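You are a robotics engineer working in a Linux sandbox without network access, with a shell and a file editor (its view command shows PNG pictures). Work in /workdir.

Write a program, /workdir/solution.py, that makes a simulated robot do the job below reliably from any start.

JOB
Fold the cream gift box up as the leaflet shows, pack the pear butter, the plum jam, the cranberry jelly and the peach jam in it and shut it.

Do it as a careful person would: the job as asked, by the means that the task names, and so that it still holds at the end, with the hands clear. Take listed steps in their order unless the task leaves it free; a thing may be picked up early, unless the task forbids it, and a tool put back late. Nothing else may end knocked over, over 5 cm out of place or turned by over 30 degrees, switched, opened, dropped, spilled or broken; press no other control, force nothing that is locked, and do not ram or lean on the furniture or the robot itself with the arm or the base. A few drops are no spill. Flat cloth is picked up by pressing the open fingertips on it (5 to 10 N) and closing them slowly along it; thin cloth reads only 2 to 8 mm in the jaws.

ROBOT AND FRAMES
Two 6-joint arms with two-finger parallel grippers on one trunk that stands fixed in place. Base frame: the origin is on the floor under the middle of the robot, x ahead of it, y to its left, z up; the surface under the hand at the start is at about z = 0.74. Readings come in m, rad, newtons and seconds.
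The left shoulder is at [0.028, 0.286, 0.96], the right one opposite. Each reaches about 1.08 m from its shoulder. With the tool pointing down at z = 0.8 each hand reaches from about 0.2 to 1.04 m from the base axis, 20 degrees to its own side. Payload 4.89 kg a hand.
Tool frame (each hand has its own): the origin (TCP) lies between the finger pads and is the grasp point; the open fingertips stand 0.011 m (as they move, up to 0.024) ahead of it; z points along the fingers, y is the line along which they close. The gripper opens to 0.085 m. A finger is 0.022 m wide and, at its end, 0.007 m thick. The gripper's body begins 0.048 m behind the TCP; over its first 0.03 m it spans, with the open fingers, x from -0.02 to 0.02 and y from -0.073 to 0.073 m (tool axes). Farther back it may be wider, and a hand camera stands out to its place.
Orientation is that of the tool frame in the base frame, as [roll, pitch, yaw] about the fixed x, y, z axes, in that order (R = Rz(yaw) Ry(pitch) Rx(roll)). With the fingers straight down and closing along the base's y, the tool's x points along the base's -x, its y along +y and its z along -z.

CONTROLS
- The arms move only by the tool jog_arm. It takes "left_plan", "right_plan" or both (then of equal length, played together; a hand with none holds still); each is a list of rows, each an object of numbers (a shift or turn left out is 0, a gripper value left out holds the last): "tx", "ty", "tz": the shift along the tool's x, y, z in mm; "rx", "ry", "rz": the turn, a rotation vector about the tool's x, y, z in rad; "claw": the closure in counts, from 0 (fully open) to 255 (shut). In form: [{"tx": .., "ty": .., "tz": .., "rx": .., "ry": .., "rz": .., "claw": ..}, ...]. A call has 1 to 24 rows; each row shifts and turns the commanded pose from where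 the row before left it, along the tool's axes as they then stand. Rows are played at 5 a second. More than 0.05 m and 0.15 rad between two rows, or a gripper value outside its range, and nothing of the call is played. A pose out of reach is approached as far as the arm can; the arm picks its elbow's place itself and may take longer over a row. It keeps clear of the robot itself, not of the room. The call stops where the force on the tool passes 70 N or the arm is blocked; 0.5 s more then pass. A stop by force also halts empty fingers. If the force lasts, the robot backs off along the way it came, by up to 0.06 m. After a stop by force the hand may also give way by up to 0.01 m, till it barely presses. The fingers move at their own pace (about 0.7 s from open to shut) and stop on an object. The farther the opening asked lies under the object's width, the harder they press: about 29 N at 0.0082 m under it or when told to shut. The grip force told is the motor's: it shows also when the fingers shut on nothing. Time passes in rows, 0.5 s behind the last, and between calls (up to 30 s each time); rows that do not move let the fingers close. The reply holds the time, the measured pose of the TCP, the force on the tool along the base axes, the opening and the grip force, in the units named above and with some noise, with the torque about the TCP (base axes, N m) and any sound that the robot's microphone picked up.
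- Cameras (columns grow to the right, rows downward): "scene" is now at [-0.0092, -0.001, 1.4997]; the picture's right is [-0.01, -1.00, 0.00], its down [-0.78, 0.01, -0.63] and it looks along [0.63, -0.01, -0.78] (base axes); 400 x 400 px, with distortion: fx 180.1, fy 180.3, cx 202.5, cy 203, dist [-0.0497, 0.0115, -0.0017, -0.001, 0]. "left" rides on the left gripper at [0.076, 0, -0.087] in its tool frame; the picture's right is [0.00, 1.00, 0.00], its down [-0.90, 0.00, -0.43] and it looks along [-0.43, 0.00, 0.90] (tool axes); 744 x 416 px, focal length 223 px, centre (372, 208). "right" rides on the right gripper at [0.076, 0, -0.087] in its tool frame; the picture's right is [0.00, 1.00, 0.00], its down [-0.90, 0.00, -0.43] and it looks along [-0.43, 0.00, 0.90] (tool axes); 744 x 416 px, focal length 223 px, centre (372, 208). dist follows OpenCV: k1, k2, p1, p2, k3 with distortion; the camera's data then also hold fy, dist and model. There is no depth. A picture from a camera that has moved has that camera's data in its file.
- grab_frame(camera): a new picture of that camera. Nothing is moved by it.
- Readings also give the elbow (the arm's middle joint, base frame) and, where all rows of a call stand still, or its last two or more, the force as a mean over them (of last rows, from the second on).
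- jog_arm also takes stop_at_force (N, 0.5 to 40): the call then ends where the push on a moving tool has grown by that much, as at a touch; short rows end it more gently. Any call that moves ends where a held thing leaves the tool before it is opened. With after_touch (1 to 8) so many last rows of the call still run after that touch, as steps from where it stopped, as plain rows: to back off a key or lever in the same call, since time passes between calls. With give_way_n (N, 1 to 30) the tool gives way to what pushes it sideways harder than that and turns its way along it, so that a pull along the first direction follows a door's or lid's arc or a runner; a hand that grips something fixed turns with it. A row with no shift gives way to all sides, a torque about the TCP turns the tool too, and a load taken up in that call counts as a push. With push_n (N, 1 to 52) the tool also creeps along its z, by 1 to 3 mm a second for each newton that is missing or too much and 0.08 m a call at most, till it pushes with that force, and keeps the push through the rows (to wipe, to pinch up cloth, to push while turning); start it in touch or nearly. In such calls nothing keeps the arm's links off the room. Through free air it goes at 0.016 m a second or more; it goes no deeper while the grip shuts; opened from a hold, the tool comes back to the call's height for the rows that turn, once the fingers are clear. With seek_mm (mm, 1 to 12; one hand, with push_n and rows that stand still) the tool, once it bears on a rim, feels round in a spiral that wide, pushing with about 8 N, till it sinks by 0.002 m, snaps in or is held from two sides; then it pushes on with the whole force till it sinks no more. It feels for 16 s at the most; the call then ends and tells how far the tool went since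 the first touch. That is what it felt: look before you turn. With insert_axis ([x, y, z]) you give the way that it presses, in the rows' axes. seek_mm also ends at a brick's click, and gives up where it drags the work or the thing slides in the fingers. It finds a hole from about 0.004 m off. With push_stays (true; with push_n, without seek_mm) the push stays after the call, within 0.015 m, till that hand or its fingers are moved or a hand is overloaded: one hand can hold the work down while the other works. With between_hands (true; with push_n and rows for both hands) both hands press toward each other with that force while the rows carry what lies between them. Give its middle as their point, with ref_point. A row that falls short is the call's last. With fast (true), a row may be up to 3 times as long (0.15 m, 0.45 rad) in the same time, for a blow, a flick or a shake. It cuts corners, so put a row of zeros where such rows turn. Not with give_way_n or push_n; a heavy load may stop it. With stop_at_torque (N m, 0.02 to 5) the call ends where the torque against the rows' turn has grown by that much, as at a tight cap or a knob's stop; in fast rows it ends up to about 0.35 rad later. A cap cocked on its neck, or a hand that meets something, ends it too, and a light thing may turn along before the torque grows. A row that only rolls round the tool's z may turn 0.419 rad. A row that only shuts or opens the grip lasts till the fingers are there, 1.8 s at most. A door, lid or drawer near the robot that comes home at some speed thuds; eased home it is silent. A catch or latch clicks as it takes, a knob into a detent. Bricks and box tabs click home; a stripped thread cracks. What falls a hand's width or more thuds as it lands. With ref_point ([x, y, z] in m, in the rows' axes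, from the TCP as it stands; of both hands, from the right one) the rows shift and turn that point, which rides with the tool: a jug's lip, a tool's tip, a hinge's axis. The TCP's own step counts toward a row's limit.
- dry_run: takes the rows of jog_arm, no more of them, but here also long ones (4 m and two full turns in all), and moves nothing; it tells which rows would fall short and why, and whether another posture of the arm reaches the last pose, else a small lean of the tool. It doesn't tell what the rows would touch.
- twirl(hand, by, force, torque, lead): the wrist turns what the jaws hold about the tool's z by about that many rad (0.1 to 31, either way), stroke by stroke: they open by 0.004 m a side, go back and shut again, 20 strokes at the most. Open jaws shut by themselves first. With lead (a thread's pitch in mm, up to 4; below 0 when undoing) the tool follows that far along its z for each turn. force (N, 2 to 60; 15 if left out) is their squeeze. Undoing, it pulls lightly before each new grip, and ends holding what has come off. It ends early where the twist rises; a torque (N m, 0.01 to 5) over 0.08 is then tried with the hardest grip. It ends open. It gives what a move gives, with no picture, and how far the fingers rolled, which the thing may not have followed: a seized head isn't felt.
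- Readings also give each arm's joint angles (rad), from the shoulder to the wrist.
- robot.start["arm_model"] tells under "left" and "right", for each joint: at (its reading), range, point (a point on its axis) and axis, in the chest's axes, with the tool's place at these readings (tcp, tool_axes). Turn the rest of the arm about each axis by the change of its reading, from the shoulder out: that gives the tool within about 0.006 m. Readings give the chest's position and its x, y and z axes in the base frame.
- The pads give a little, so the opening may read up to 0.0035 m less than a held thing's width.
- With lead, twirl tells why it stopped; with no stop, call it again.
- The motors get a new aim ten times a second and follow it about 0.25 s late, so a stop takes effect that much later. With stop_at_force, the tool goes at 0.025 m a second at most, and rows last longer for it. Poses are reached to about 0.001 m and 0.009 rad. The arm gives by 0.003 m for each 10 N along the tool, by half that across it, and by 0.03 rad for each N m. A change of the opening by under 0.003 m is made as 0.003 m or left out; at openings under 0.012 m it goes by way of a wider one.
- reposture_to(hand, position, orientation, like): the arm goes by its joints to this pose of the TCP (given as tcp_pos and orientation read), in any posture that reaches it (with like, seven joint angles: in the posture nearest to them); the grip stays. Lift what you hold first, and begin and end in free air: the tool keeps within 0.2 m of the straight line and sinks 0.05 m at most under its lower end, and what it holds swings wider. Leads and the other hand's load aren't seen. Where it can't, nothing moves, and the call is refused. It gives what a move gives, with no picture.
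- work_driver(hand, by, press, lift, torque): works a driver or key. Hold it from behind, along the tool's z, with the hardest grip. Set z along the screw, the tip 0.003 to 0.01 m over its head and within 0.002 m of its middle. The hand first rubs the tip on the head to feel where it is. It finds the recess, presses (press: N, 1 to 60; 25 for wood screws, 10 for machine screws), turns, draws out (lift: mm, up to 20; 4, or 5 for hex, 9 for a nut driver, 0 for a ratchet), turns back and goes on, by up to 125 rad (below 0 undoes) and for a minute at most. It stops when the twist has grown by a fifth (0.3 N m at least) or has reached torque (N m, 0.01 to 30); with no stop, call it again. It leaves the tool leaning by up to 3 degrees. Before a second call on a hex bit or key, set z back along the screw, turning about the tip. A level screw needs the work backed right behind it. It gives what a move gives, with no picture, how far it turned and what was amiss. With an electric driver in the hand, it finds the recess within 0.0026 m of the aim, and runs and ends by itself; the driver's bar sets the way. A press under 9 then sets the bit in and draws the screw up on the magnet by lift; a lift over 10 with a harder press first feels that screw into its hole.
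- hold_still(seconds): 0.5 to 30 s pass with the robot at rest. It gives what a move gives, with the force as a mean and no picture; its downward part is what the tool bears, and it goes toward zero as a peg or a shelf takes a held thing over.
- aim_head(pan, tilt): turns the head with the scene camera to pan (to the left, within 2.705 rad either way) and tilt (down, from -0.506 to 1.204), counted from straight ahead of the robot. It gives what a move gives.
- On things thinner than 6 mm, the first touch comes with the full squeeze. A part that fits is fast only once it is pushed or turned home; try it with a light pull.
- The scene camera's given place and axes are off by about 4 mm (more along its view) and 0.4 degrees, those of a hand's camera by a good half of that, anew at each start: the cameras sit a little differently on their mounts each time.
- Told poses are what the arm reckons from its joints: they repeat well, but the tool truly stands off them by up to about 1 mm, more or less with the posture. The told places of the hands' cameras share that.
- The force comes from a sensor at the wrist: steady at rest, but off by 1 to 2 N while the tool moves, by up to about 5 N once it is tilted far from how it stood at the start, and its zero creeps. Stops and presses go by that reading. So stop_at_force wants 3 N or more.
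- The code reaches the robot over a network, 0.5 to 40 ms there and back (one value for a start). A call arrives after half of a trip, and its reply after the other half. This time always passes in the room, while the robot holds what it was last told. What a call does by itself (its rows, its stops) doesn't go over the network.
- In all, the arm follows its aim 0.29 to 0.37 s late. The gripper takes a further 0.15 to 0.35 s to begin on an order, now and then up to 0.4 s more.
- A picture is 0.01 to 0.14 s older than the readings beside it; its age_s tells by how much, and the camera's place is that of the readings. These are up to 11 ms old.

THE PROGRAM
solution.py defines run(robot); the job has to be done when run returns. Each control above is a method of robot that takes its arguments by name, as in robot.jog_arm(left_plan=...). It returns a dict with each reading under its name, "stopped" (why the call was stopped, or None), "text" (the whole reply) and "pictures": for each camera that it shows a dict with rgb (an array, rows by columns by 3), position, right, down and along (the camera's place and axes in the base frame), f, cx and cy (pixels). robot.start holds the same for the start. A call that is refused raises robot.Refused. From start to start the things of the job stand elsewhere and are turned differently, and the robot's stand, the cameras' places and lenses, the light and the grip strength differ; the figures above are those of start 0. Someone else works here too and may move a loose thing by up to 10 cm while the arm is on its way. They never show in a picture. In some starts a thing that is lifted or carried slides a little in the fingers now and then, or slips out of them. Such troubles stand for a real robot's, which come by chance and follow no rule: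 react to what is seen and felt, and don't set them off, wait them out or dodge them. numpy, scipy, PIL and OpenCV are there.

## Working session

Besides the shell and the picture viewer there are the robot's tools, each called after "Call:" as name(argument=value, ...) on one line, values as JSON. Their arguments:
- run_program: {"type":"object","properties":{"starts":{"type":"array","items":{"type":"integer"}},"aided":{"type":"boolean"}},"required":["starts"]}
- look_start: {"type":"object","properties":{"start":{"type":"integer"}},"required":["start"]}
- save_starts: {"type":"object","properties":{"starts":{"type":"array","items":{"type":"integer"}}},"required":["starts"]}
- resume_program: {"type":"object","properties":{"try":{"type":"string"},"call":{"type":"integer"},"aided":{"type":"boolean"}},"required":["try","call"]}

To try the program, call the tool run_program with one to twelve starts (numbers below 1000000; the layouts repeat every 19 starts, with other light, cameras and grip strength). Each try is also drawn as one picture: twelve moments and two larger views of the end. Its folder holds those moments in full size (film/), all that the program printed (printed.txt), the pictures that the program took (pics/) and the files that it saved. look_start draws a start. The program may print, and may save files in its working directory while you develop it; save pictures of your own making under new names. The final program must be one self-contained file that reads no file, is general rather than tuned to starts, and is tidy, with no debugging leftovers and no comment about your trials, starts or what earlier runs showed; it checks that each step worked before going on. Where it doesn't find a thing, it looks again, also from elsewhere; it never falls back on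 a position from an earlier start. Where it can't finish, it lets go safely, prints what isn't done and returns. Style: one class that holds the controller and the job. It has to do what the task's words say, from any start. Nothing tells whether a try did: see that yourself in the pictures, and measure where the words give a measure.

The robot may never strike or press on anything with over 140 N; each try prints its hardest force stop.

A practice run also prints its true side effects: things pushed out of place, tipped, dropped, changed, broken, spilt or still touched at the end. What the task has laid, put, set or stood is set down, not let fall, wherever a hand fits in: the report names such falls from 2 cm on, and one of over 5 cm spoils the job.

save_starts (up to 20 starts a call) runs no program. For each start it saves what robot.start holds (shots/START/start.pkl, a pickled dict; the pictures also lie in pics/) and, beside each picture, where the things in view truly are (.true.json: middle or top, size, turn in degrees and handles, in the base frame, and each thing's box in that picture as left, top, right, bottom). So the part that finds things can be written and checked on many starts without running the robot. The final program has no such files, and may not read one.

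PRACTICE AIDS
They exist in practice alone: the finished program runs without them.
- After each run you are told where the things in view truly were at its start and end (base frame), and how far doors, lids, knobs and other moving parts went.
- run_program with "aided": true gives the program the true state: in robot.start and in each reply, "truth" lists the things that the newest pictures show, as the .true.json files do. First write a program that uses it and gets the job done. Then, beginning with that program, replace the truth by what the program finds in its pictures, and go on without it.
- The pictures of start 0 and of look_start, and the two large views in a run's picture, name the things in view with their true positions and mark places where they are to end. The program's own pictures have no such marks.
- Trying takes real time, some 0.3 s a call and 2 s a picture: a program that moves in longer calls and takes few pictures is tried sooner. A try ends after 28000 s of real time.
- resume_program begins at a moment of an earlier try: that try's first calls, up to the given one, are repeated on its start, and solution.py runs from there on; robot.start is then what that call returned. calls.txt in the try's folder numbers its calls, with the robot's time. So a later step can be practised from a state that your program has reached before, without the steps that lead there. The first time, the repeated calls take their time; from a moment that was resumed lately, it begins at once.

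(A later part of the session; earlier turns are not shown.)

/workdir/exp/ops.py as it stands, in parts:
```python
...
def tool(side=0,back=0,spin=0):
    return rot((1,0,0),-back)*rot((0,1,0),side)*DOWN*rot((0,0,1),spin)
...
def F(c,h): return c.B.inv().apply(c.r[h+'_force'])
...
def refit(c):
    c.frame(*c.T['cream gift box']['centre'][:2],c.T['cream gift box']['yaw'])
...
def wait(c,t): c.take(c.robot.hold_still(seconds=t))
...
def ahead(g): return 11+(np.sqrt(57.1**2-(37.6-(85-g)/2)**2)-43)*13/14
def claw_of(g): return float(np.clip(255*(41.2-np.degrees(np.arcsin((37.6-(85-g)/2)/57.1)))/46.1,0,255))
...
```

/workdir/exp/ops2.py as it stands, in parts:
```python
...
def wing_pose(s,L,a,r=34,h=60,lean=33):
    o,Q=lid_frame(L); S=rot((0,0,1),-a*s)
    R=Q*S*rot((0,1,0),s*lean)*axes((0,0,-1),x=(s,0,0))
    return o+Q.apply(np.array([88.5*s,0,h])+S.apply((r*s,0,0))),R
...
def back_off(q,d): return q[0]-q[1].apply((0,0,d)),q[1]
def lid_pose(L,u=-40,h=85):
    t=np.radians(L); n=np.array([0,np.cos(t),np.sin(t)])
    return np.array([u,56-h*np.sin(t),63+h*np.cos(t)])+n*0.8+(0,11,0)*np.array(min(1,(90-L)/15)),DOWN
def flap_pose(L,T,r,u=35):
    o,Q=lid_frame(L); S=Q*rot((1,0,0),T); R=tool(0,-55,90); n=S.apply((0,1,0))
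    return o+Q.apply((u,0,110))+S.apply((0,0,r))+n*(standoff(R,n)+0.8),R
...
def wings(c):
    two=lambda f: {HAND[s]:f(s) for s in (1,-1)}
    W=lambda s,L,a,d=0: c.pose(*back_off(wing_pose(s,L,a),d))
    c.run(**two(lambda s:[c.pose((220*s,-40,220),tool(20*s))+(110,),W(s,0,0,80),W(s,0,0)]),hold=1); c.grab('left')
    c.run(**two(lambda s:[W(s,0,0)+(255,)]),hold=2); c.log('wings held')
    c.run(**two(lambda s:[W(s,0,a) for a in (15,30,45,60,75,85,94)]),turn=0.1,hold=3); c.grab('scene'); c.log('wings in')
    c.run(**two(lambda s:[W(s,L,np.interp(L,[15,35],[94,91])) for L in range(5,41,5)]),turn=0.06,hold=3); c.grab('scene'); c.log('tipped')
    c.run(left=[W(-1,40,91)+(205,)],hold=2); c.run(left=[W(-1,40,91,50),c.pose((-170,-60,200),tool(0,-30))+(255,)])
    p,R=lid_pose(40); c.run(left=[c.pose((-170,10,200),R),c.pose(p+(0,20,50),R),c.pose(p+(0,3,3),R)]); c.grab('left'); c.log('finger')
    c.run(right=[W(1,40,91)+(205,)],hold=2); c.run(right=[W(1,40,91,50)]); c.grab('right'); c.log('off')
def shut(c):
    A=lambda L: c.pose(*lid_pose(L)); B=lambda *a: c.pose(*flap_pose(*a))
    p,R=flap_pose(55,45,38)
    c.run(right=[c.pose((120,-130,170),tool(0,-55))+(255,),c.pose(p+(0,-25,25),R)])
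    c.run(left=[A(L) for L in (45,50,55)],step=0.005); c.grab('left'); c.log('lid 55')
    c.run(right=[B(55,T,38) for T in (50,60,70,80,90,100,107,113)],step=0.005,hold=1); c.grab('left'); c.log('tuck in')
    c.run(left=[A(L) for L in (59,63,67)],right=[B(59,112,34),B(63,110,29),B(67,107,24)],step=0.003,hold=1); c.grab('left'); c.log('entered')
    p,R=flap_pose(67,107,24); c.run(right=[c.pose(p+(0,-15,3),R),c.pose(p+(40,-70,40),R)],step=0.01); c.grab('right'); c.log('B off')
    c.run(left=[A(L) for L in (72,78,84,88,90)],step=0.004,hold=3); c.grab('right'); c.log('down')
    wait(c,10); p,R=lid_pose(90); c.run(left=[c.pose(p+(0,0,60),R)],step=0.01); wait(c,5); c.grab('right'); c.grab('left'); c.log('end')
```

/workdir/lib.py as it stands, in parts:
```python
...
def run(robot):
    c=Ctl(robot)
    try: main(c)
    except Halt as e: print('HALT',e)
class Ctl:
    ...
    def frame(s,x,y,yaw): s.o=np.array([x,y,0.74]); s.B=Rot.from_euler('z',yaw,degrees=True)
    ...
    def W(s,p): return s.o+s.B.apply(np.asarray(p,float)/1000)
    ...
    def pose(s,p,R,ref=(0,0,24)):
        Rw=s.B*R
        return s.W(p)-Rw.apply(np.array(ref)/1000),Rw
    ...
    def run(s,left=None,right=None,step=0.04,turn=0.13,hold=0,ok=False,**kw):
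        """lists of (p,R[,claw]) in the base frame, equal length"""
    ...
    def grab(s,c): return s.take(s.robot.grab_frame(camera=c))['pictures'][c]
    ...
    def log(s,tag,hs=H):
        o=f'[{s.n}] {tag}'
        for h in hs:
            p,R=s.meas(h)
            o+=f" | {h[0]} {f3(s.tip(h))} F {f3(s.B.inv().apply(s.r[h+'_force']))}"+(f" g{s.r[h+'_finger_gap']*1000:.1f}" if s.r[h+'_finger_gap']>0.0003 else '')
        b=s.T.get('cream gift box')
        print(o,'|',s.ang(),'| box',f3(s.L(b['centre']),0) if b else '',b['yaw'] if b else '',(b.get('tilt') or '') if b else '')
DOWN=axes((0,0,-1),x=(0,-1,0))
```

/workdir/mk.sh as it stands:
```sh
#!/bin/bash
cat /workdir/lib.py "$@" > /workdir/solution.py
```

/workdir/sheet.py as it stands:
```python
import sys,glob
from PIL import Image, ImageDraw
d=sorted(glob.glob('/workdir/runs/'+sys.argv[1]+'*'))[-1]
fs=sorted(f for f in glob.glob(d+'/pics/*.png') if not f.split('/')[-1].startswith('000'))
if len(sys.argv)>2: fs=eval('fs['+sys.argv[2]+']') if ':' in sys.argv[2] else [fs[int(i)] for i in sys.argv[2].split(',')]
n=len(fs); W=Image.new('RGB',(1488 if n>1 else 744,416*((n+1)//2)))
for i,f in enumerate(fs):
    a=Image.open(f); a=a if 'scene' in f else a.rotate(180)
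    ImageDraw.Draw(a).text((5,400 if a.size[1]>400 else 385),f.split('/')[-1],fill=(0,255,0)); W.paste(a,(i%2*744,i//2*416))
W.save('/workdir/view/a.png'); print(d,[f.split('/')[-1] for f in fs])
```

Call:
resume_program(try="runs/028_start9", call=235, aided=true)

```text
start 9: the program ran to its end; ended at 558 s after 39 calls; force stops 1, the hardest at 76 N; side effects: gift mailer lid is still touched; picture: runs/029_start9/film.png
truly, at the start (base frame, m): cream gift box middle [0.714, -0.012, 0.741], turned -94.0 degrees; pear butter middle [0.808, 0.287, 0.758], turned -96.0 degrees; cream gift box inside top [0.718, -0.013, 0.742], turned -94.0 degrees; plum jam middle [0.698, 0.325, 0.758], turned 41.0 degrees; cranberry jelly middle [0.938, -0.223, 0.758], turned 78.0 degrees; peach jam middle [0.758, -0.276, 0.758], turned 95.0 degrees; cream gift box left front ear middle [0.636, 0.111, 0.741], turned to -0.0 degrees (shut 90.0, open 0.0); cream gift box left inner wall middle [0.726, 0.18, 0.741], turned to 0.0 degrees (shut 90.0, open 0.0); cream gift box right inner wall middle [0.702, -0.205, 0.741], turned to 0.0 degrees (shut 90.0, open 0.0); cream gift box left wall top middle [0.724, 0.148, 0.741], turned to 0.0 degrees (shut 90.0, open 0.0); cream gift box right wall top middle [0.704, -0.172, 0.741], turned to 0.0 degrees (shut 90.0, open 0.0); cream gift box left outer wall middle [0.722, 0.114, 0.741], turned to -0.0 degrees (shut 90.0, open 0.0); cream gift box right front ear middle [0.621, -0.125, 0.741], turned to -0.0 degrees (shut 90.0, open 0.0); cream gift box right outer wall middle [0.706, -0.139, 0.741], turned to -0.0 degrees (shut 90.0, open 0.0); cream gift box front wall middle [0.627, -0.007, 0.741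], turned to 0.0 degrees (shut 90.0, open 0.0); cream gift box right back ear middle [0.792, -0.136, 0.741], turned to 0.0 degrees (shut 90.0, open 0.0)
truly, at the end (base frame, m): cream gift box middle [0.697, 0.0, 0.741], turned -87.0 degrees; cream gift box lid middle [0.702, 0.001, 0.828], turned to 61.7 degrees (shut 90.0, open 0.0); cream gift box left lid wing middle [0.685, 0.088, 0.808], turned to 88.4 degrees (shut 90.0, open 0.0); cream gift box tuck flap middle [0.631, -0.003, 0.836], turned to 63.0 degrees (shut 90.0, open 0.0); cream gift box left wall top middle [0.691, 0.094, 0.803], turned to 88.4 degrees (shut 90.0, open 0.0); cream gift box left inner wall middle [0.691, 0.091, 0.773], turned to 90.9 degrees (shut 90.0, open 0.0); cream gift box left outer wall middle [0.691, 0.096, 0.772], turned to 89.5 degrees (shut 90.0, open 0.0); cream gift box left front ear middle [0.656, 0.092, 0.773], turned to 89.6 degrees (shut 90.0, open 0.0); cream gift box front wall middle [0.637, -0.003, 0.771], turned to 83.5 degrees (shut 90.0, open 0.0); cream gift box right wall top middle [0.702, -0.093, 0.803], turned to 88.1 degrees (shut 90.0, open 0.0); cream gift box right front ear middle [0.667, -0.095, 0.773], turned to 89.6 degrees (shut 90.0, open 0.0); cream gift box right outer wall middle [0.702, -0.096, 0.772], turned to 89.5 degrees (shut 90.0, open 0.0); leaflet middle [1.109, 0.046, 0.873], turned -85.0 degrees
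truly, parts that move: cream gift box left front ear turns from 90 (shut) to 0 (open) degrees: -0 at the start, -0 to 89.6 on the way, 89.6 at the end; cream gift box left inner wall turns from 90 (shut) to 0 (open) degrees: 0 at the start, 0 to 90.9 on the way, 90.9 at the end; cream gift box right inner wall turns from 90 (shut) to 0 (open) degrees: 0 at the start, 0 to 91.9 on the way, 91.3 at the end; cream gift box left wall top turns from 90 (shut) to 0 (open) degrees: 0 at the start, 0 to 88.8 on the way, 88.4 at the end; cream gift box right wall top turns from 90 (shut) to 0 (open) degrees: 0 at the start, 0 to 88.9 on the way, 88.1 at the end; cream gift box left outer wall turns from 90 (shut) to 0 (open) degrees: -0 at the start, -0 to 89.6 on the way, 89.5 at the end; cream gift box right front ear turns from 90 (shut) to 0 (open) degrees: -0 at the start, -0 to 89.6 on the way, 89.6 at the end; cream gift box right outer wall turns from 90 (shut) to 0 (open) degrees: -0 at the start, -0 to 90 on the way, 89.5 at the end
[6] tuck held | l -44.9,56.1,199.3 F -0.8,0.1,0.7 g2.0 | r 93.2,-5.9,31.2 F 0.5,-1.4,0.2 g6.4 | bw=89 fw=89 lfe=90 liw=91 low=90 lwt=89 l=1 rbe=90 rfe=90 riw=92 row=90 rwt=89 | box 0,0,1 -89.0 
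[8] creased | l -44.8,93.1,162.7 F 1.8,1.4,3.0 g2.0 | r 93.2,-5.7,31.3 F -0.9,-0.1,0.5 g6.8 | bw=85 l=-26 tf=107 | box 0,1,1 -89.0 
[9] back | l -45.7,21.2,183.0 F 0.3,1.8,0.5 g2.0 | r 93.1,-6.1,31.2 F -0.4,-1.7,-0.1 g6.4 | l=4 tf=62 | box -1,0,1 -89.0 
[14] free | l -45.0,-33.9,207.6 F -0.7,1.7,-0.1 g27.9 | r 200.2,-50.5,169.6 F 0.4,-1.5,-0.2 g28.4 | bw=91 l=-2 tf=58 | box 0,0,1 -89.0 
[18] wings held | l -122.4,55.6,122.9 F -1.1,-1.0,-0.4 g2.0 | r 122.4,54.8,121.0 F 0.4,-0.2,-1.9 g2.0 | l=-1 | box 0,0,1 -89.0 
[20] wings in | l -85.5,22.4,123.3 F 2.5,1.4,0.1 g2.0 | r 85.7,20.8,121.4 F -1.7,-1.9,-0.3 g2.0 | llw=94 riw=91 rlw=93 | box 0,1,1 -89.0 
[22] tipped | l -86.8,-8.8,87.7 F 0.3,1.6,0.5 g2.0 | r 87.8,-9.7,85.8 F -1.5,-4.0,-0.8 g2.0 | llw=91 l=38 rlw=90 | box 0,1,1 -90.0 
[26] finger | l -39.8,15.2,132.2 F -0.2,0.0,0.5 | r 88.4,-9.9,85.9 F 0.2,-4.6,-0.8 g2.0 | llw=88 | box 1,-0,1 -89.0 
[29] off | l -39.8,15.7,132.4 F 0.1,0.7,0.4 | r 87.7,-57.1,100.7 F 0.8,-4.8,-2.0 g16.7 | fw=90 llw=87 l=35 rlw=87 | box 1,-0,1 -89.0 
[32] lid 55 | l -39.7,-1.5,113.4 F 0.0,1.2,1.9 | r 35.3,-99.1,148.9 F 0.6,-3.6,-1.1 | llw=88 l=52 rlw=88 | box 1,-1,1 -89.0 
[34] tuck in | l -39.7,-1.6,113.0 F 0.2,0.8,1.0 | r 34.8,-47.5,89.1 F 0.4,-5.5,0.2 | tf=109 | box 0,0,1 -89.0 
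[36] entered | l -39.6,-8.2,103.7 F -0.2,6.6,12.8 | r 35.4,-54.0,83.3 F 0.7,-5.7,2.0 | fw=84 l=60 tf=99 | box 0,0,1 -89.0 
[38] B off | l -39.7,-8.5,103.6 F -0.7,5.5,12.4 | r 75.8,-123.9,122.2 F 0.2,-3.1,-1.2 |  | box 0,0,1 -89.0 
   NOTE 39 stops so far: 1, the hardest at 76 N
  STOP stopped in row 12 (left hand): the force on the tool passed its limit at 76 N (the readings are from after the stop); the commanded pose is now the measured one
[39] STOPPED | l -39.9,-13.4,101.1 F -0.4,0.3,0.0 | r 76.0,-123.7,122.0 F 0.1,-3.3,-1.1 | lwt=88 l=62 rwt=88 tf=64 | box -0,-4,1 -87.0 
HALT stopped in row 12 (left hand): the force on the tool passed its limit at 76 N (the readings are from after the stop); the commanded pose is now the measured one
```

```bash
cd /workdir; ls runs/029_start9/pics/*.png | wc -l; python3 sheet.py 029 1,2,3,4,7,8,10,11,12
```

```text
14
/workdir/runs/029_start9 ['280_scene.png', '284_left.png', '287_right.png', '293_right.png', '302_scene.png', '306_left.png', '312_left.png', '314_left.png', '316_left.png']
```

View /workdir/view/a.png

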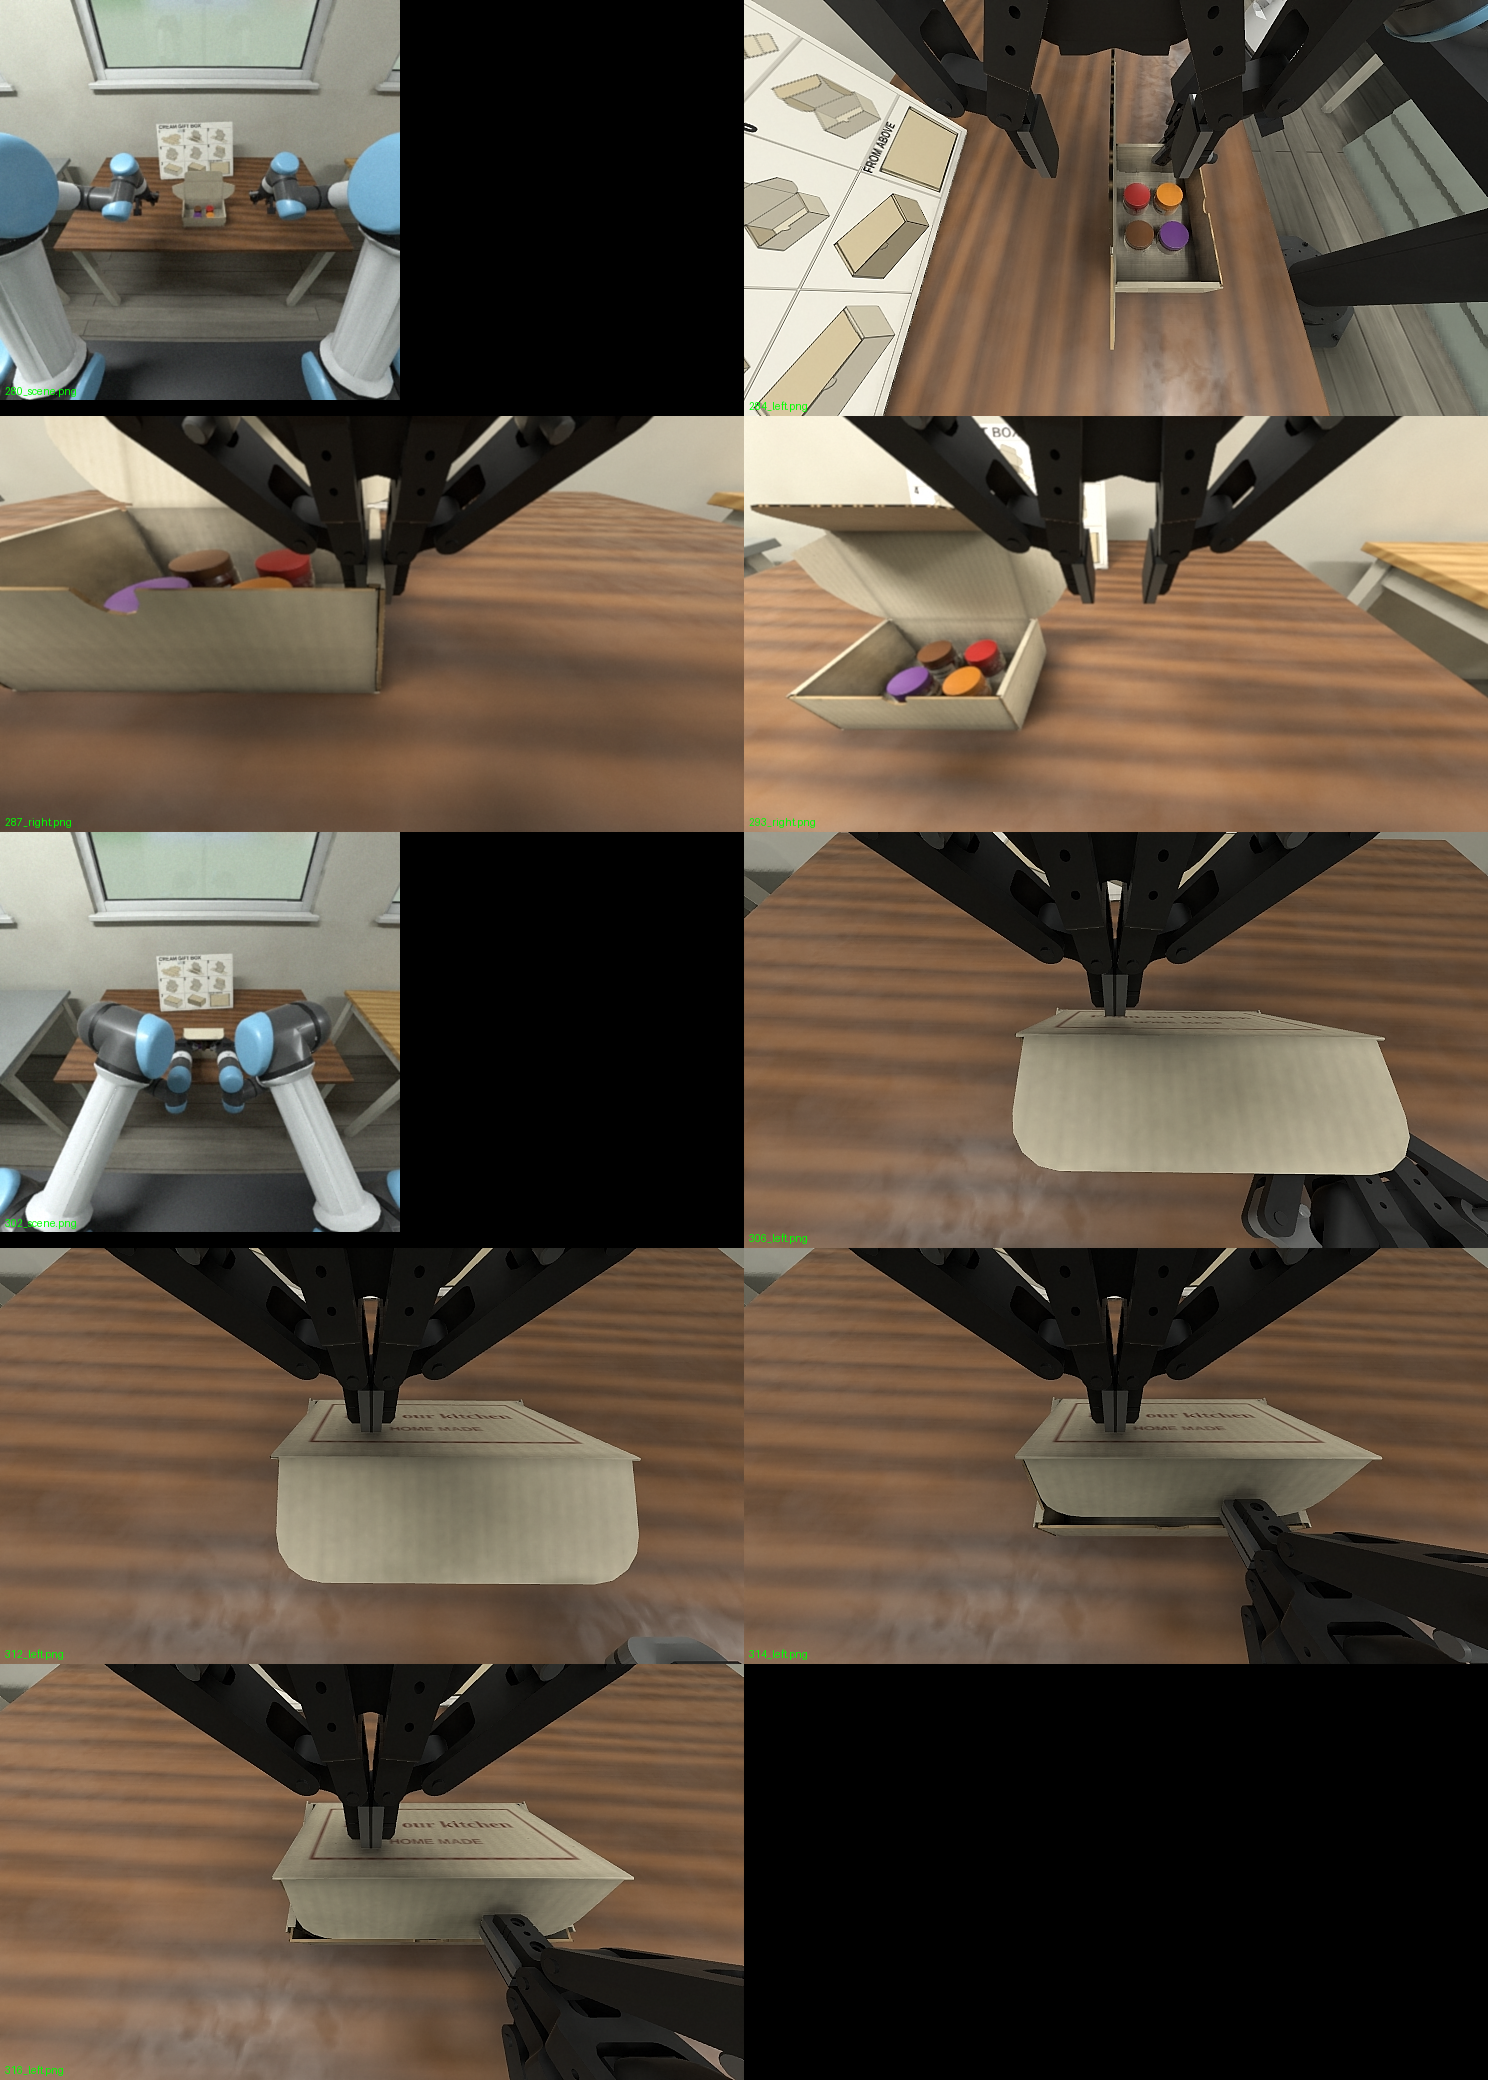

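```bash
cd /workdir; python3 - <<'E'
s=open('exp/ops2.py').read()
s=s[:s.index('def shut')]
s+='''def shut(c):
    A=lambda L: c.pose(*lid_pose(L+np.interp(L,[70,88],[2.5,0]))); B=lambda *a: c.pose(*flap_pose(*a))
    p,R=flap_pose(55,45,38)
    c.run(right=[c.pose(p+(0,-25,25),R)])
    c.run(left=[A(L) for L in (55,)],step=0.005); c.grab('left'); c.log('lid 55')
    c.run(right=[B(55,T,36) for T in (50,60,70,80,90,100,107,114,119)],step=0.005,hold=1); c.grab('left'); c.log('tuck in')
    c.run(left=[A(L) for L in (59,63)],right=[B(59,118,32),B(63,116,27)],step=0.003,hold=1); c.grab('left'); c.log('entering')
    c.run(left=[A(67)],right=[B(67,112,23)],step=0.003,hold=1); c.grab('left'); c.log('entered')
    p,R=flap_pose(67,112,23); c.run(right=[c.pose(p+(0,-15,3),R),c.pose(p+(40,-70,40),R)],step=0.01); c.grab('right'); c.log('B off')
    for L in (72,78,84,88,90):
        c.run(left=[A(L)],step=0.003,hold=1); c.grab('scene'); c.log('down',['left'])
        if F(c,'left')[2]>15: break
    wait(c,10); p,R=lid_pose(90); c.run(left=[c.pose(p+(0,0,60),R)],step=0.01); wait(c,5); c.grab('right'); c.grab('left'); c.log('end')
'''
open('exp/ops2.py','w').write(s)
E
cat > exp/e10.py <<'E'
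def main(c):
    c.grab('scene'); refit(c); shut(c)
E
./mk.sh exp/ops.py exp/ops2.py exp/e10.py
```

```text
(no output)
```

Call:
resume_program(try="runs/029_start9", call=267, aided=true)

```text
start 9: the program ran to its end; ended at 583 s after 27 calls; force stops 0; side effects: none; picture: runs/030_start9/film.png
truly, at the start (base frame, m): cream gift box middle [0.714, -0.012, 0.741], turned -94.0 degrees; pear butter middle [0.808, 0.287, 0.758], turned -96.0 degrees; cream gift box inside top [0.718, -0.013, 0.742], turned -94.0 degrees; plum jam middle [0.698, 0.325, 0.758], turned 41.0 degrees; cranberry jelly middle [0.938, -0.223, 0.758], turned 78.0 degrees; peach jam middle [0.758, -0.276, 0.758], turned 95.0 degrees; cream gift box left front ear middle [0.636, 0.111, 0.741], turned to -0.0 degrees (shut 90.0, open 0.0); cream gift box left inner wall middle [0.726, 0.18, 0.741], turned to 0.0 degrees (shut 90.0, open 0.0); cream gift box right inner wall middle [0.702, -0.205, 0.741], turned to 0.0 degrees (shut 90.0, open 0.0); cream gift box left wall top middle [0.724, 0.148, 0.741], turned to 0.0 degrees (shut 90.0, open 0.0); cream gift box right wall top middle [0.704, -0.172, 0.741], turned to 0.0 degrees (shut 90.0, open 0.0); cream gift box left outer wall middle [0.722, 0.114, 0.741], turned to -0.0 degrees (shut 90.0, open 0.0); cream gift box right front ear middle [0.621, -0.125, 0.741], turned to -0.0 degrees (shut 90.0, open 0.0); cream gift box right outer wall middle [0.706, -0.139, 0.741], turned to -0.0 degrees (shut 90.0, open 0.0); cream gift box front wall middle [0.627, -0.007, 0.741], turned to 0.0 degrees (shut 90.0, open 0.0); cream gift box right back ear middle [0.792, -0.136, 0.741], turned to 0.0 degrees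 (shut 90.0, open 0.0)
truly, at the end (base frame, m): cream gift box tuck flap middle [0.636, -0.005, 0.823], turned to 49.3 degrees (shut 90.0, open 0.0); cream gift box lid middle [0.711, 0.003, 0.82], turned to 70.6 degrees (shut 90.0, open 0.0); cream gift box left lid wing middle [0.694, 0.089, 0.798], turned to 88.6 degrees (shut 90.0, open 0.0); cream gift box left wall top middle [0.699, 0.096, 0.803], turned to 88.8 degrees (shut 90.0, open 0.0); cream gift box front wall middle [0.654, -0.003, 0.772], turned to 91.1 degrees (shut 90.0, open 0.0); cream gift box left outer wall middle [0.699, 0.098, 0.772], turned to 89.6 degrees (shut 90.0, open 0.0); cream gift box right wall top middle [0.719, -0.091, 0.803], turned to 88.7 degrees (shut 90.0, open 0.0); cream gift box right outer wall middle [0.719, -0.093, 0.772], turned to 89.6 degrees (shut 90.0, open 0.0); leaflet middle [1.109, 0.046, 0.873], turned -85.0 degrees
truly, parts that move: cream gift box left front ear turns from 90 (shut) to 0 (open) degrees: -0 at the start, -0 to 89.5 on the way, 89.5 at the end; cream gift box left inner wall turns from 90 (shut) to 0 (open) degrees: 0 at the start, 0 to 90.6 on the way, 90.6 at the end; cream gift box right inner wall turns from 90 (shut) to 0 (open) degrees: 0 at the start, 0 to 91.9 on the way, 91.3 at the end; cream gift box left wall top turns from 90 (shut) to 0 (open) degrees: 0 at the start, 0 to 88.8 on the way, 88.8 at the end; cream gift box right wall top turns from 90 (shut) to 0 (open) degrees: 0 at the start, 0 to 88.9 on the way, 88.7 at the end; cream gift box left outer wall turns from 90 (shut) to 0 (open) degrees: -0 at the start, -0 to 89.6 on the way, 89.6 at the end; cream gift box right front ear turns from 90 (shut) to 0 (open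) degrees: -0 at the start, -0 to 89.6 on the way, 89.5 at the end; cream gift box right outer wall turns from 90 (shut) to 0 (open) degrees: -0 at the start, -0 to 90 on the way, 89.6 at the end
[4] lid 55 | l -39.8,-4.6,108.7 F -1.3,0.0,1.5 | r 35.5,-97.1,149.8 F 0.4,-3.7,-1.1 | bw=91 fw=90 lbe=90 liw=91 llw=88 low=90 lwt=89 l=56 rlw=88 tf=58 | box 0,0,1 -89.0 
[6] tuck in | l -39.6,-4.5,108.4 F -0.5,-0.1,0.0 | r 35.0,-42.5,91.2 F 1.6,-5.4,0.3 | l=58 rfe=90 rwt=89 tf=94 | box -3,9,1 -84.0 
[8] entering | l -39.5,-10.3,98.6 F 0.3,-0.0,1.4 | r 35.1,-47.2,86.5 F 0.4,-4.8,-0.7 | l=65 tf=83 | box -3,9,1 -84.0 
[10] entered | l -39.5,-12.5,93.9 F -0.2,1.3,1.5 | r 35.1,-50.6,83.7 F 0.6,-3.9,-0.6 | llw=89 l=69 tf=72 | box -3,9,1 -84.0 
[12] B off | l -39.7,-12.8,93.1 F -0.3,0.3,1.5 | r 75.1,-119.9,122.8 F 0.5,-3.3,-1.0 | row=90 tf=58 | box -3,9,1 -84.0 
[14] down | l -39.5,-14.9,86.7 F 0.5,0.1,1.9 | l=74 | box -3,9,1 -84.0 
[16] down | l -39.9,-20.2,78.8 F -0.4,0.6,1.6 | l=79 | box -3,9,1 -84.0 
[18] down | l -40.0,-24.7,71.2 F 0.1,0.8,1.7 | l=84 | box -3,9,1 -84.0 
[20] down | l -40.0,-27.6,67.0 F -0.5,1.0,2.6 | l=86 tf=54 | box -3,9,1 -84.0 
[22] down | l -39.9,-28.3,65.6 F -0.1,2.0,4.5 | fw=91 l=87 tf=51 | box -3,9,1 -84.0 
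[27] end | l -40.2,-29.7,123.3 F -0.3,-0.4,-0.3 | r 75.0,-119.9,122.7 F 0.5,-3.1,-1.1 | l=71 tf=49 | box -3,9,1 -84.0
```

```bash
cd /workdir
python3 - <<'E'
s=open('exp/ops2.py').read()
a=s.index("    c.run(left=[W(-1,40,91)+(205,)]")
s=s[:a]
s+='''def lid_pose(L,u=-5,h=50):
    t=np.radians(L); n=np.array([0,np.cos(t),np.sin(t)])
    return np.array([u,56-h*np.sin(t),63+h*np.cos(t)])+(0,10,0)*np.array(np.clip((90-L)/15,0,1)),DOWN
def shut(c):
    O=(0,0,ahead(78)); W=lambda s,L,a,d=0: c.pose(*back_off(wing_pose(s,L,a),d))
    A=lambda L,d=(0,0,0),h=50: c.pose(lid_pose(L,h=h)[0]+d,DOWN,O)
    c.run(left=[W(-1,40,91)+(205,)],hold=2); c.run(left=[W(-1,40,91,50),c.pose((-170,-60,200),tool(0,-30))+(claw_of(78),)])
    c.run(left=[c.pose((-170,30,200),DOWN),A(40,(0,15,80)),A(40,(0,10,20)),A(40,(0,2,2))]); c.grab('left'); c.log('finger')
    c.run(right=[W(1,40,91)+(205,)],hold=2); c.run(right=[W(1,40,91,50)]); c.grab('right'); c.log('off')
    RB=tool(0,-55); B=lambda v,w: c.pose(np.array([10,v,w])+RB.apply((11,0,0)),RB)
    c.run(right=[c.pose((100,-120,130),RB)+(255,),B(-110,150)])
    c.run(left=[A(L) for L in (45,50,53)],step=0.005); c.grab('left'); c.log('lid 53')
    c.run(right=[B(-75,140),B(-66,122),B(-58,108),B(-49,97),B(-42,93)],step=0.005,hold=1); c.grab('left'); c.log('tuck half')
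    c.run(left=[A(56)],right=[B(-40,91)],step=0.002,hold=1); c.grab('left'); c.grab('right'); c.log('tuck in')
    c.run(left=[A(L) for L in (60,65)],right=[B(-40.5,88),B(-44,86)],step=0.002,hold=1); c.grab('left'); c.log('entered')
    c.run(right=[B(-62,88),B(-130,120)],step=0.01); c.grab('right'); c.log('B off')
    for L in (72,80,86):
        c.run(left=[A(L)],step=0.003,hold=1); c.grab('scene'); c.log('down',['left'])
        if F(c,'left')[2]>15: return
    c.run(left=[A(86,(0,0,15)),A(86,(0,0,20),92),A(86,(0,0,0),92)],step=0.01)
    for L in (88,90,91,92):
        c.run(left=[A(L,h=92)],step=0.002,hold=1); c.grab('scene'); c.log('down',['left'])
        if F(c,'left')[2]>8: break
    wait(c,10); c.run(left=[A(90,(0,0,60),92)],step=0.01); wait(c,5); c.grab('right'); c.grab('left'); c.log('end')
'''
open('exp/ops2.py','w').write(s)
E
cat > exp/e10.py <<'E'
def main(c):
    c.grab('scene'); c.frame(0.701,0,-89); shut(c)
E
./mk.sh exp/ops.py exp/ops2.py exp/e10.py; sed -n 252,262p runs/029_start9/calls.txt
```

```text
252 518.0 s grab_frame
253 520.1 s jog_arm
254 525.1 s jog_arm
255 525.1 s grab_frame
256 529.6 s jog_arm
257 529.6 s grab_frame
258 531.3 s jog_arm
259 533.6 s jog_arm
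260 536.5 s jog_arm
261 536.5 s grab_frame
262 538.2 s jog_arm
```

Call:
resume_program(try="runs/029_start9", call=257, aided=true)

```text
start 9: the program ran to its end; ended at 583 s after 40 calls; force stops 0; side effects: none; picture: runs/031_start9/film.png
truly, at the start (base frame, m): cream gift box middle [0.714, -0.012, 0.741], turned -94.0 degrees; pear butter middle [0.808, 0.287, 0.758], turned -96.0 degrees; cream gift box inside top [0.718, -0.013, 0.742], turned -94.0 degrees; plum jam middle [0.698, 0.325, 0.758], turned 41.0 degrees; cranberry jelly middle [0.938, -0.223, 0.758], turned 78.0 degrees; peach jam middle [0.758, -0.276, 0.758], turned 95.0 degrees; cream gift box left front ear middle [0.636, 0.111, 0.741], turned to -0.0 degrees (shut 90.0, open 0.0); cream gift box left inner wall middle [0.726, 0.18, 0.741], turned to 0.0 degrees (shut 90.0, open 0.0); cream gift box right inner wall middle [0.702, -0.205, 0.741], turned to 0.0 degrees (shut 90.0, open 0.0); cream gift box left wall top middle [0.724, 0.148, 0.741], turned to 0.0 degrees (shut 90.0, open 0.0); cream gift box right wall top middle [0.704, -0.172, 0.741], turned to 0.0 degrees (shut 90.0, open 0.0); cream gift box left outer wall middle [0.722, 0.114, 0.741], turned to -0.0 degrees (shut 90.0, open 0.0); cream gift box right front ear middle [0.621, -0.125, 0.741], turned to -0.0 degrees (shut 90.0, open 0.0); cream gift box right outer wall middle [0.706, -0.139, 0.741], turned to -0.0 degrees (shut 90.0, open 0.0); cream gift box front wall middle [0.627, -0.007, 0.741], turned to 0.0 degrees (shut 90.0, open 0.0); cream gift box right back ear middle [0.792, -0.136, 0.741], turned to 0.0 degrees (shut 90.0, open 0.0)
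truly, at the end (base frame, m): cream gift box lid middle [0.699, -0.001, 0.801], turned to 90.9 degrees (shut 90.0, open 0.0); cream gift box front wall middle [0.643, -0.002, 0.772], turned to 89.2 degrees (shut 90.0, open 0.0); cream gift box tuck flap middle [0.645, -0.002, 0.771], turned to 88.7 degrees (shut 90.0, open 0.0); cream gift box left wall top middle [0.698, 0.093, 0.803], turned to 88.8 degrees (shut 90.0, open 0.0); cream gift box right wall top middle [0.701, -0.095, 0.803], turned to 88.8 degrees (shut 90.0, open 0.0); cream gift box left inner wall middle [0.698, 0.09, 0.773], turned to 90.6 degrees (shut 90.0, open 0.0); cream gift box left outer wall middle [0.698, 0.095, 0.772], turned to 89.6 degrees (shut 90.0, open 0.0); cream gift box right inner wall middle [0.701, -0.092, 0.773], turned to 91.2 degrees (shut 90.0, open 0.0); cream gift box right outer wall middle [0.701, -0.097, 0.772], turned to 89.6 degrees (shut 90.0, open 0.0); leaflet middle [1.109, 0.046, 0.873], turned -85.0 degrees
truly, parts that move: cream gift box left front ear turns from 90 (shut) to 0 (open) degrees: -0 at the start, -0 to 89.5 on the way, 89.5 at the end; cream gift box left inner wall turns from 90 (shut) to 0 (open) degrees: 0 at the start, 0 to 90.6 on the way, 90.6 at the end; cream gift box right inner wall turns from 90 (shut) to 0 (open) degrees: 0 at the start, 0 to 91.9 on the way, 91.2 at the end; cream gift box left wall top turns from 90 (shut) to 0 (open) degrees: 0 at the start, 0 to 88.8 on the way, 88.8 at the end; cream gift box right wall top turns from 90 (shut) to 0 (open) degrees: 0 at the start, 0 to 88.9 on the way, 88.8 at the end; cream gift box left outer wall turns from 90 (shut) to 0 (open) degrees: -0 at the start, -0 to 89.6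 on the way, 89.6 at the end; cream gift box right front ear turns from 90 (shut) to 0 (open) degrees: -0 at the start, -0 to 89.6 on the way, 89.5 at the end; cream gift box right outer wall turns from 90 (shut) to 0 (open) degrees: -0 at the start, -0 to 90 on the way, 89.6 at the end
[5] finger | l -5.7,36.4,93.6 F -0.3,-0.1,0.5 g76.8 | r 88.0,-9.9,86.1 F 0.4,-5.4,0.1 g2.0 | bw=91 fw=89 lfe=90 liw=91 llw=88 low=90 lwt=89 l=38 rbe=90 rfe=90 riw=91 rlw=90 row=90 rwt=89 tf=46 | box 1,-0,1 -89.0 
[8] off | l -5.7,36.7,93.4 F -0.4,0.7,0.7 g76.8 | r 87.8,-56.6,101.9 F 0.4,-4.8,-2.0 g16.7 | fw=90 llw=87 l=35 rlw=87 | box 1,-0,1 -89.0 
[11] lid 53 | l -6.0,26.6,83.7 F 0.0,1.5,2.8 g76.8 | r 10.6,-116.9,141.1 F 0.3,-3.2,-1.0 | llw=88 l=51 rlw=88 | box 1,-0,1 -89.0 
[13] tuck half | l -5.9,26.4,83.0 F 0.1,-0.3,0.7 g76.8 | r 10.7,-49.5,84.8 F 0.2,-6.0,1.0 | l=54 tf=113 | box 1,-1,1 -89.0 
[16] tuck in | l -6.0,25.4,81.2 F -0.7,0.7,0.5 g76.8 | r 10.7,-47.5,82.6 F 0.5,-5.7,-0.4 | tf=117 | box 1,-0,1 -89.0 
[18] entered | l -5.9,22.5,76.7 F -1.0,2.5,5.3 g77.2 | r 11.0,-51.0,77.1 F 0.5,-5.5,-0.9 | l=60 tf=115 | box 1,-0,1 -89.0 
[20] B off | l -5.8,21.8,75.8 F -0.7,1.5,3.2 g76.8 | r 10.5,-136.7,112.1 F 0.6,-3.3,-1.5 | fw=89 l=62 tf=105 | box 1,-1,1 -89.0 
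[22] down | l -5.8,19.1,69.3 F -0.2,0.3,3.5 g77.2 | llw=89 l=70 tf=103 | box 1,-1,1 -89.0 
[24] down | l -6.1,13.9,61.4 F 0.0,1.4,2.1 g76.8 | l=80 tf=98 | box 1,-1,1 -89.0 
[26] down | l -5.7,9.9,56.4 F -0.5,1.7,2.2 g76.8 | l=86 tf=94 | box 1,-2,1 -89.0 
[29] down | l -5.2,-34.1,55.8 F -0.4,0.2,0.8 g76.8 | l=88 tf=92 | box 1,-2,1 -89.0 
[31] down | l -5.3,-35.1,53.2 F -0.4,0.8,2.5 g76.8 | l=89 tf=91 | box 1,-2,1 -89.0 
[33] down | l -5.2,-35.0,51.9 F -0.5,-0.2,2.4 g76.8 | l=90 tf=90 | box 1,-2,1 -89.0 
[35] down | l -5.2,-35.2,50.4 F -0.3,-0.2,2.2 g76.8 | l=91 tf=89 | box 1,-2,1 -89.0 
[40] end | l -5.3,-35.6,112.5 F -0.2,-0.3,-0.3 g76.8 | r 10.4,-136.6,112.2 F 0.4,-3.2,-1.5 |  | box 1,-2,1 -89.0
```

View /workdir/runs/031_start9/film.png

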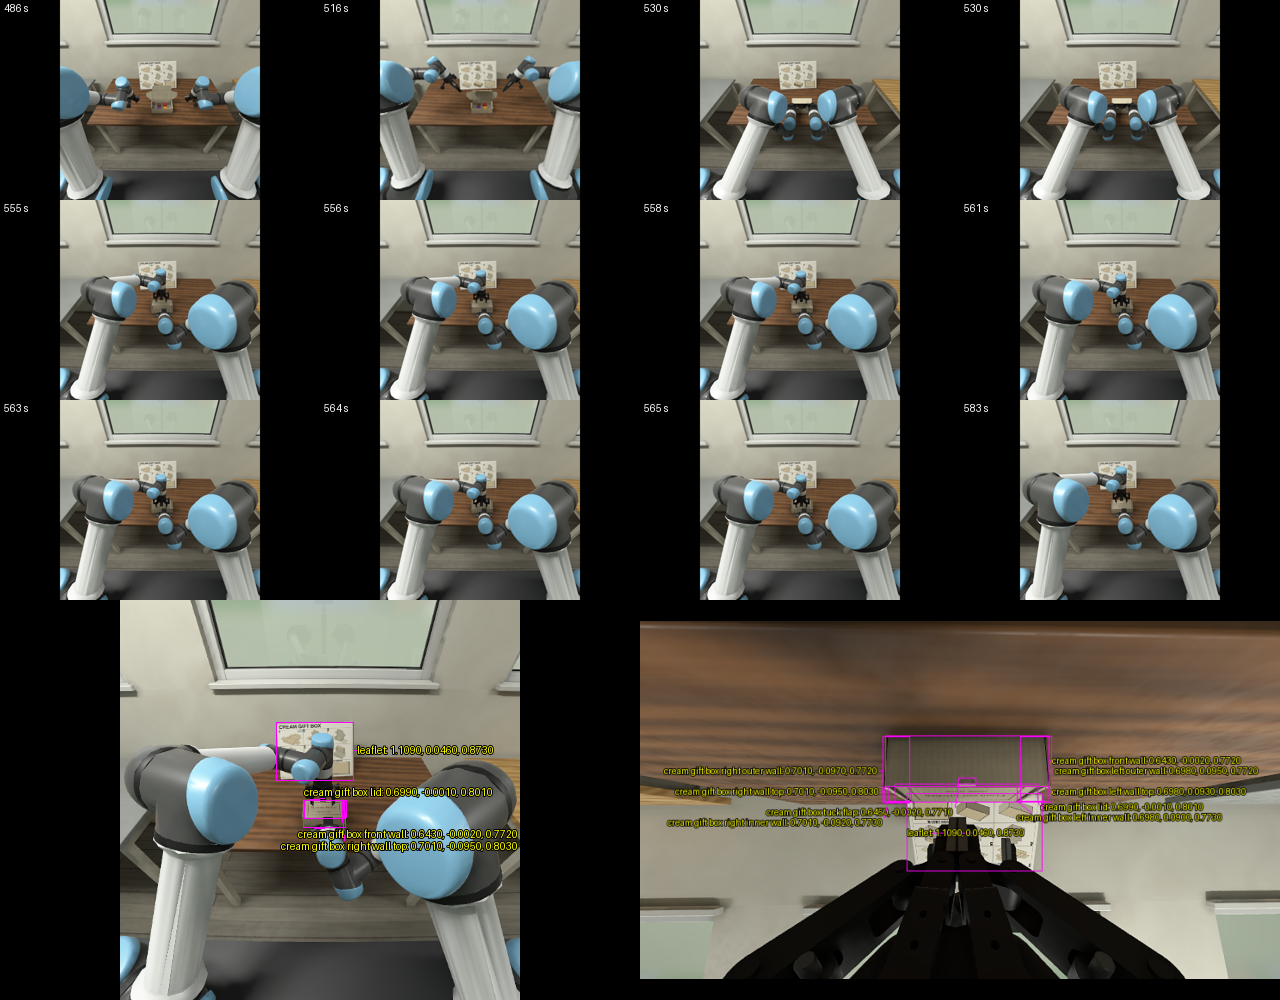

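```bash
cd /workdir
cp exp/ops2.py exp/ops2_ok.py; ls runs/031_start9/pics
```

```text
304_scene.json
304_scene.png
305_scene.json
305_scene.png
309_left.json
309_left.png
312_right.json
312_right.png
315_left.json
315_left.png
317_left.json
317_left.png
319_left.json
319_left.png
320_right.json
320_right.png
322_left.json
322_left.png
324_right.json
324_right.png
326_scene.json
326_scene.png
328_scene.json
328_scene.png
330_scene.json
330_scene.png
333_scene.json
333_scene.png
335_scene.json
335_scene.png
337_scene.json
337_scene.png
339_scene.json
339_scene.png
343_right.json
343_right.png
344_left.json
344_left.png
```

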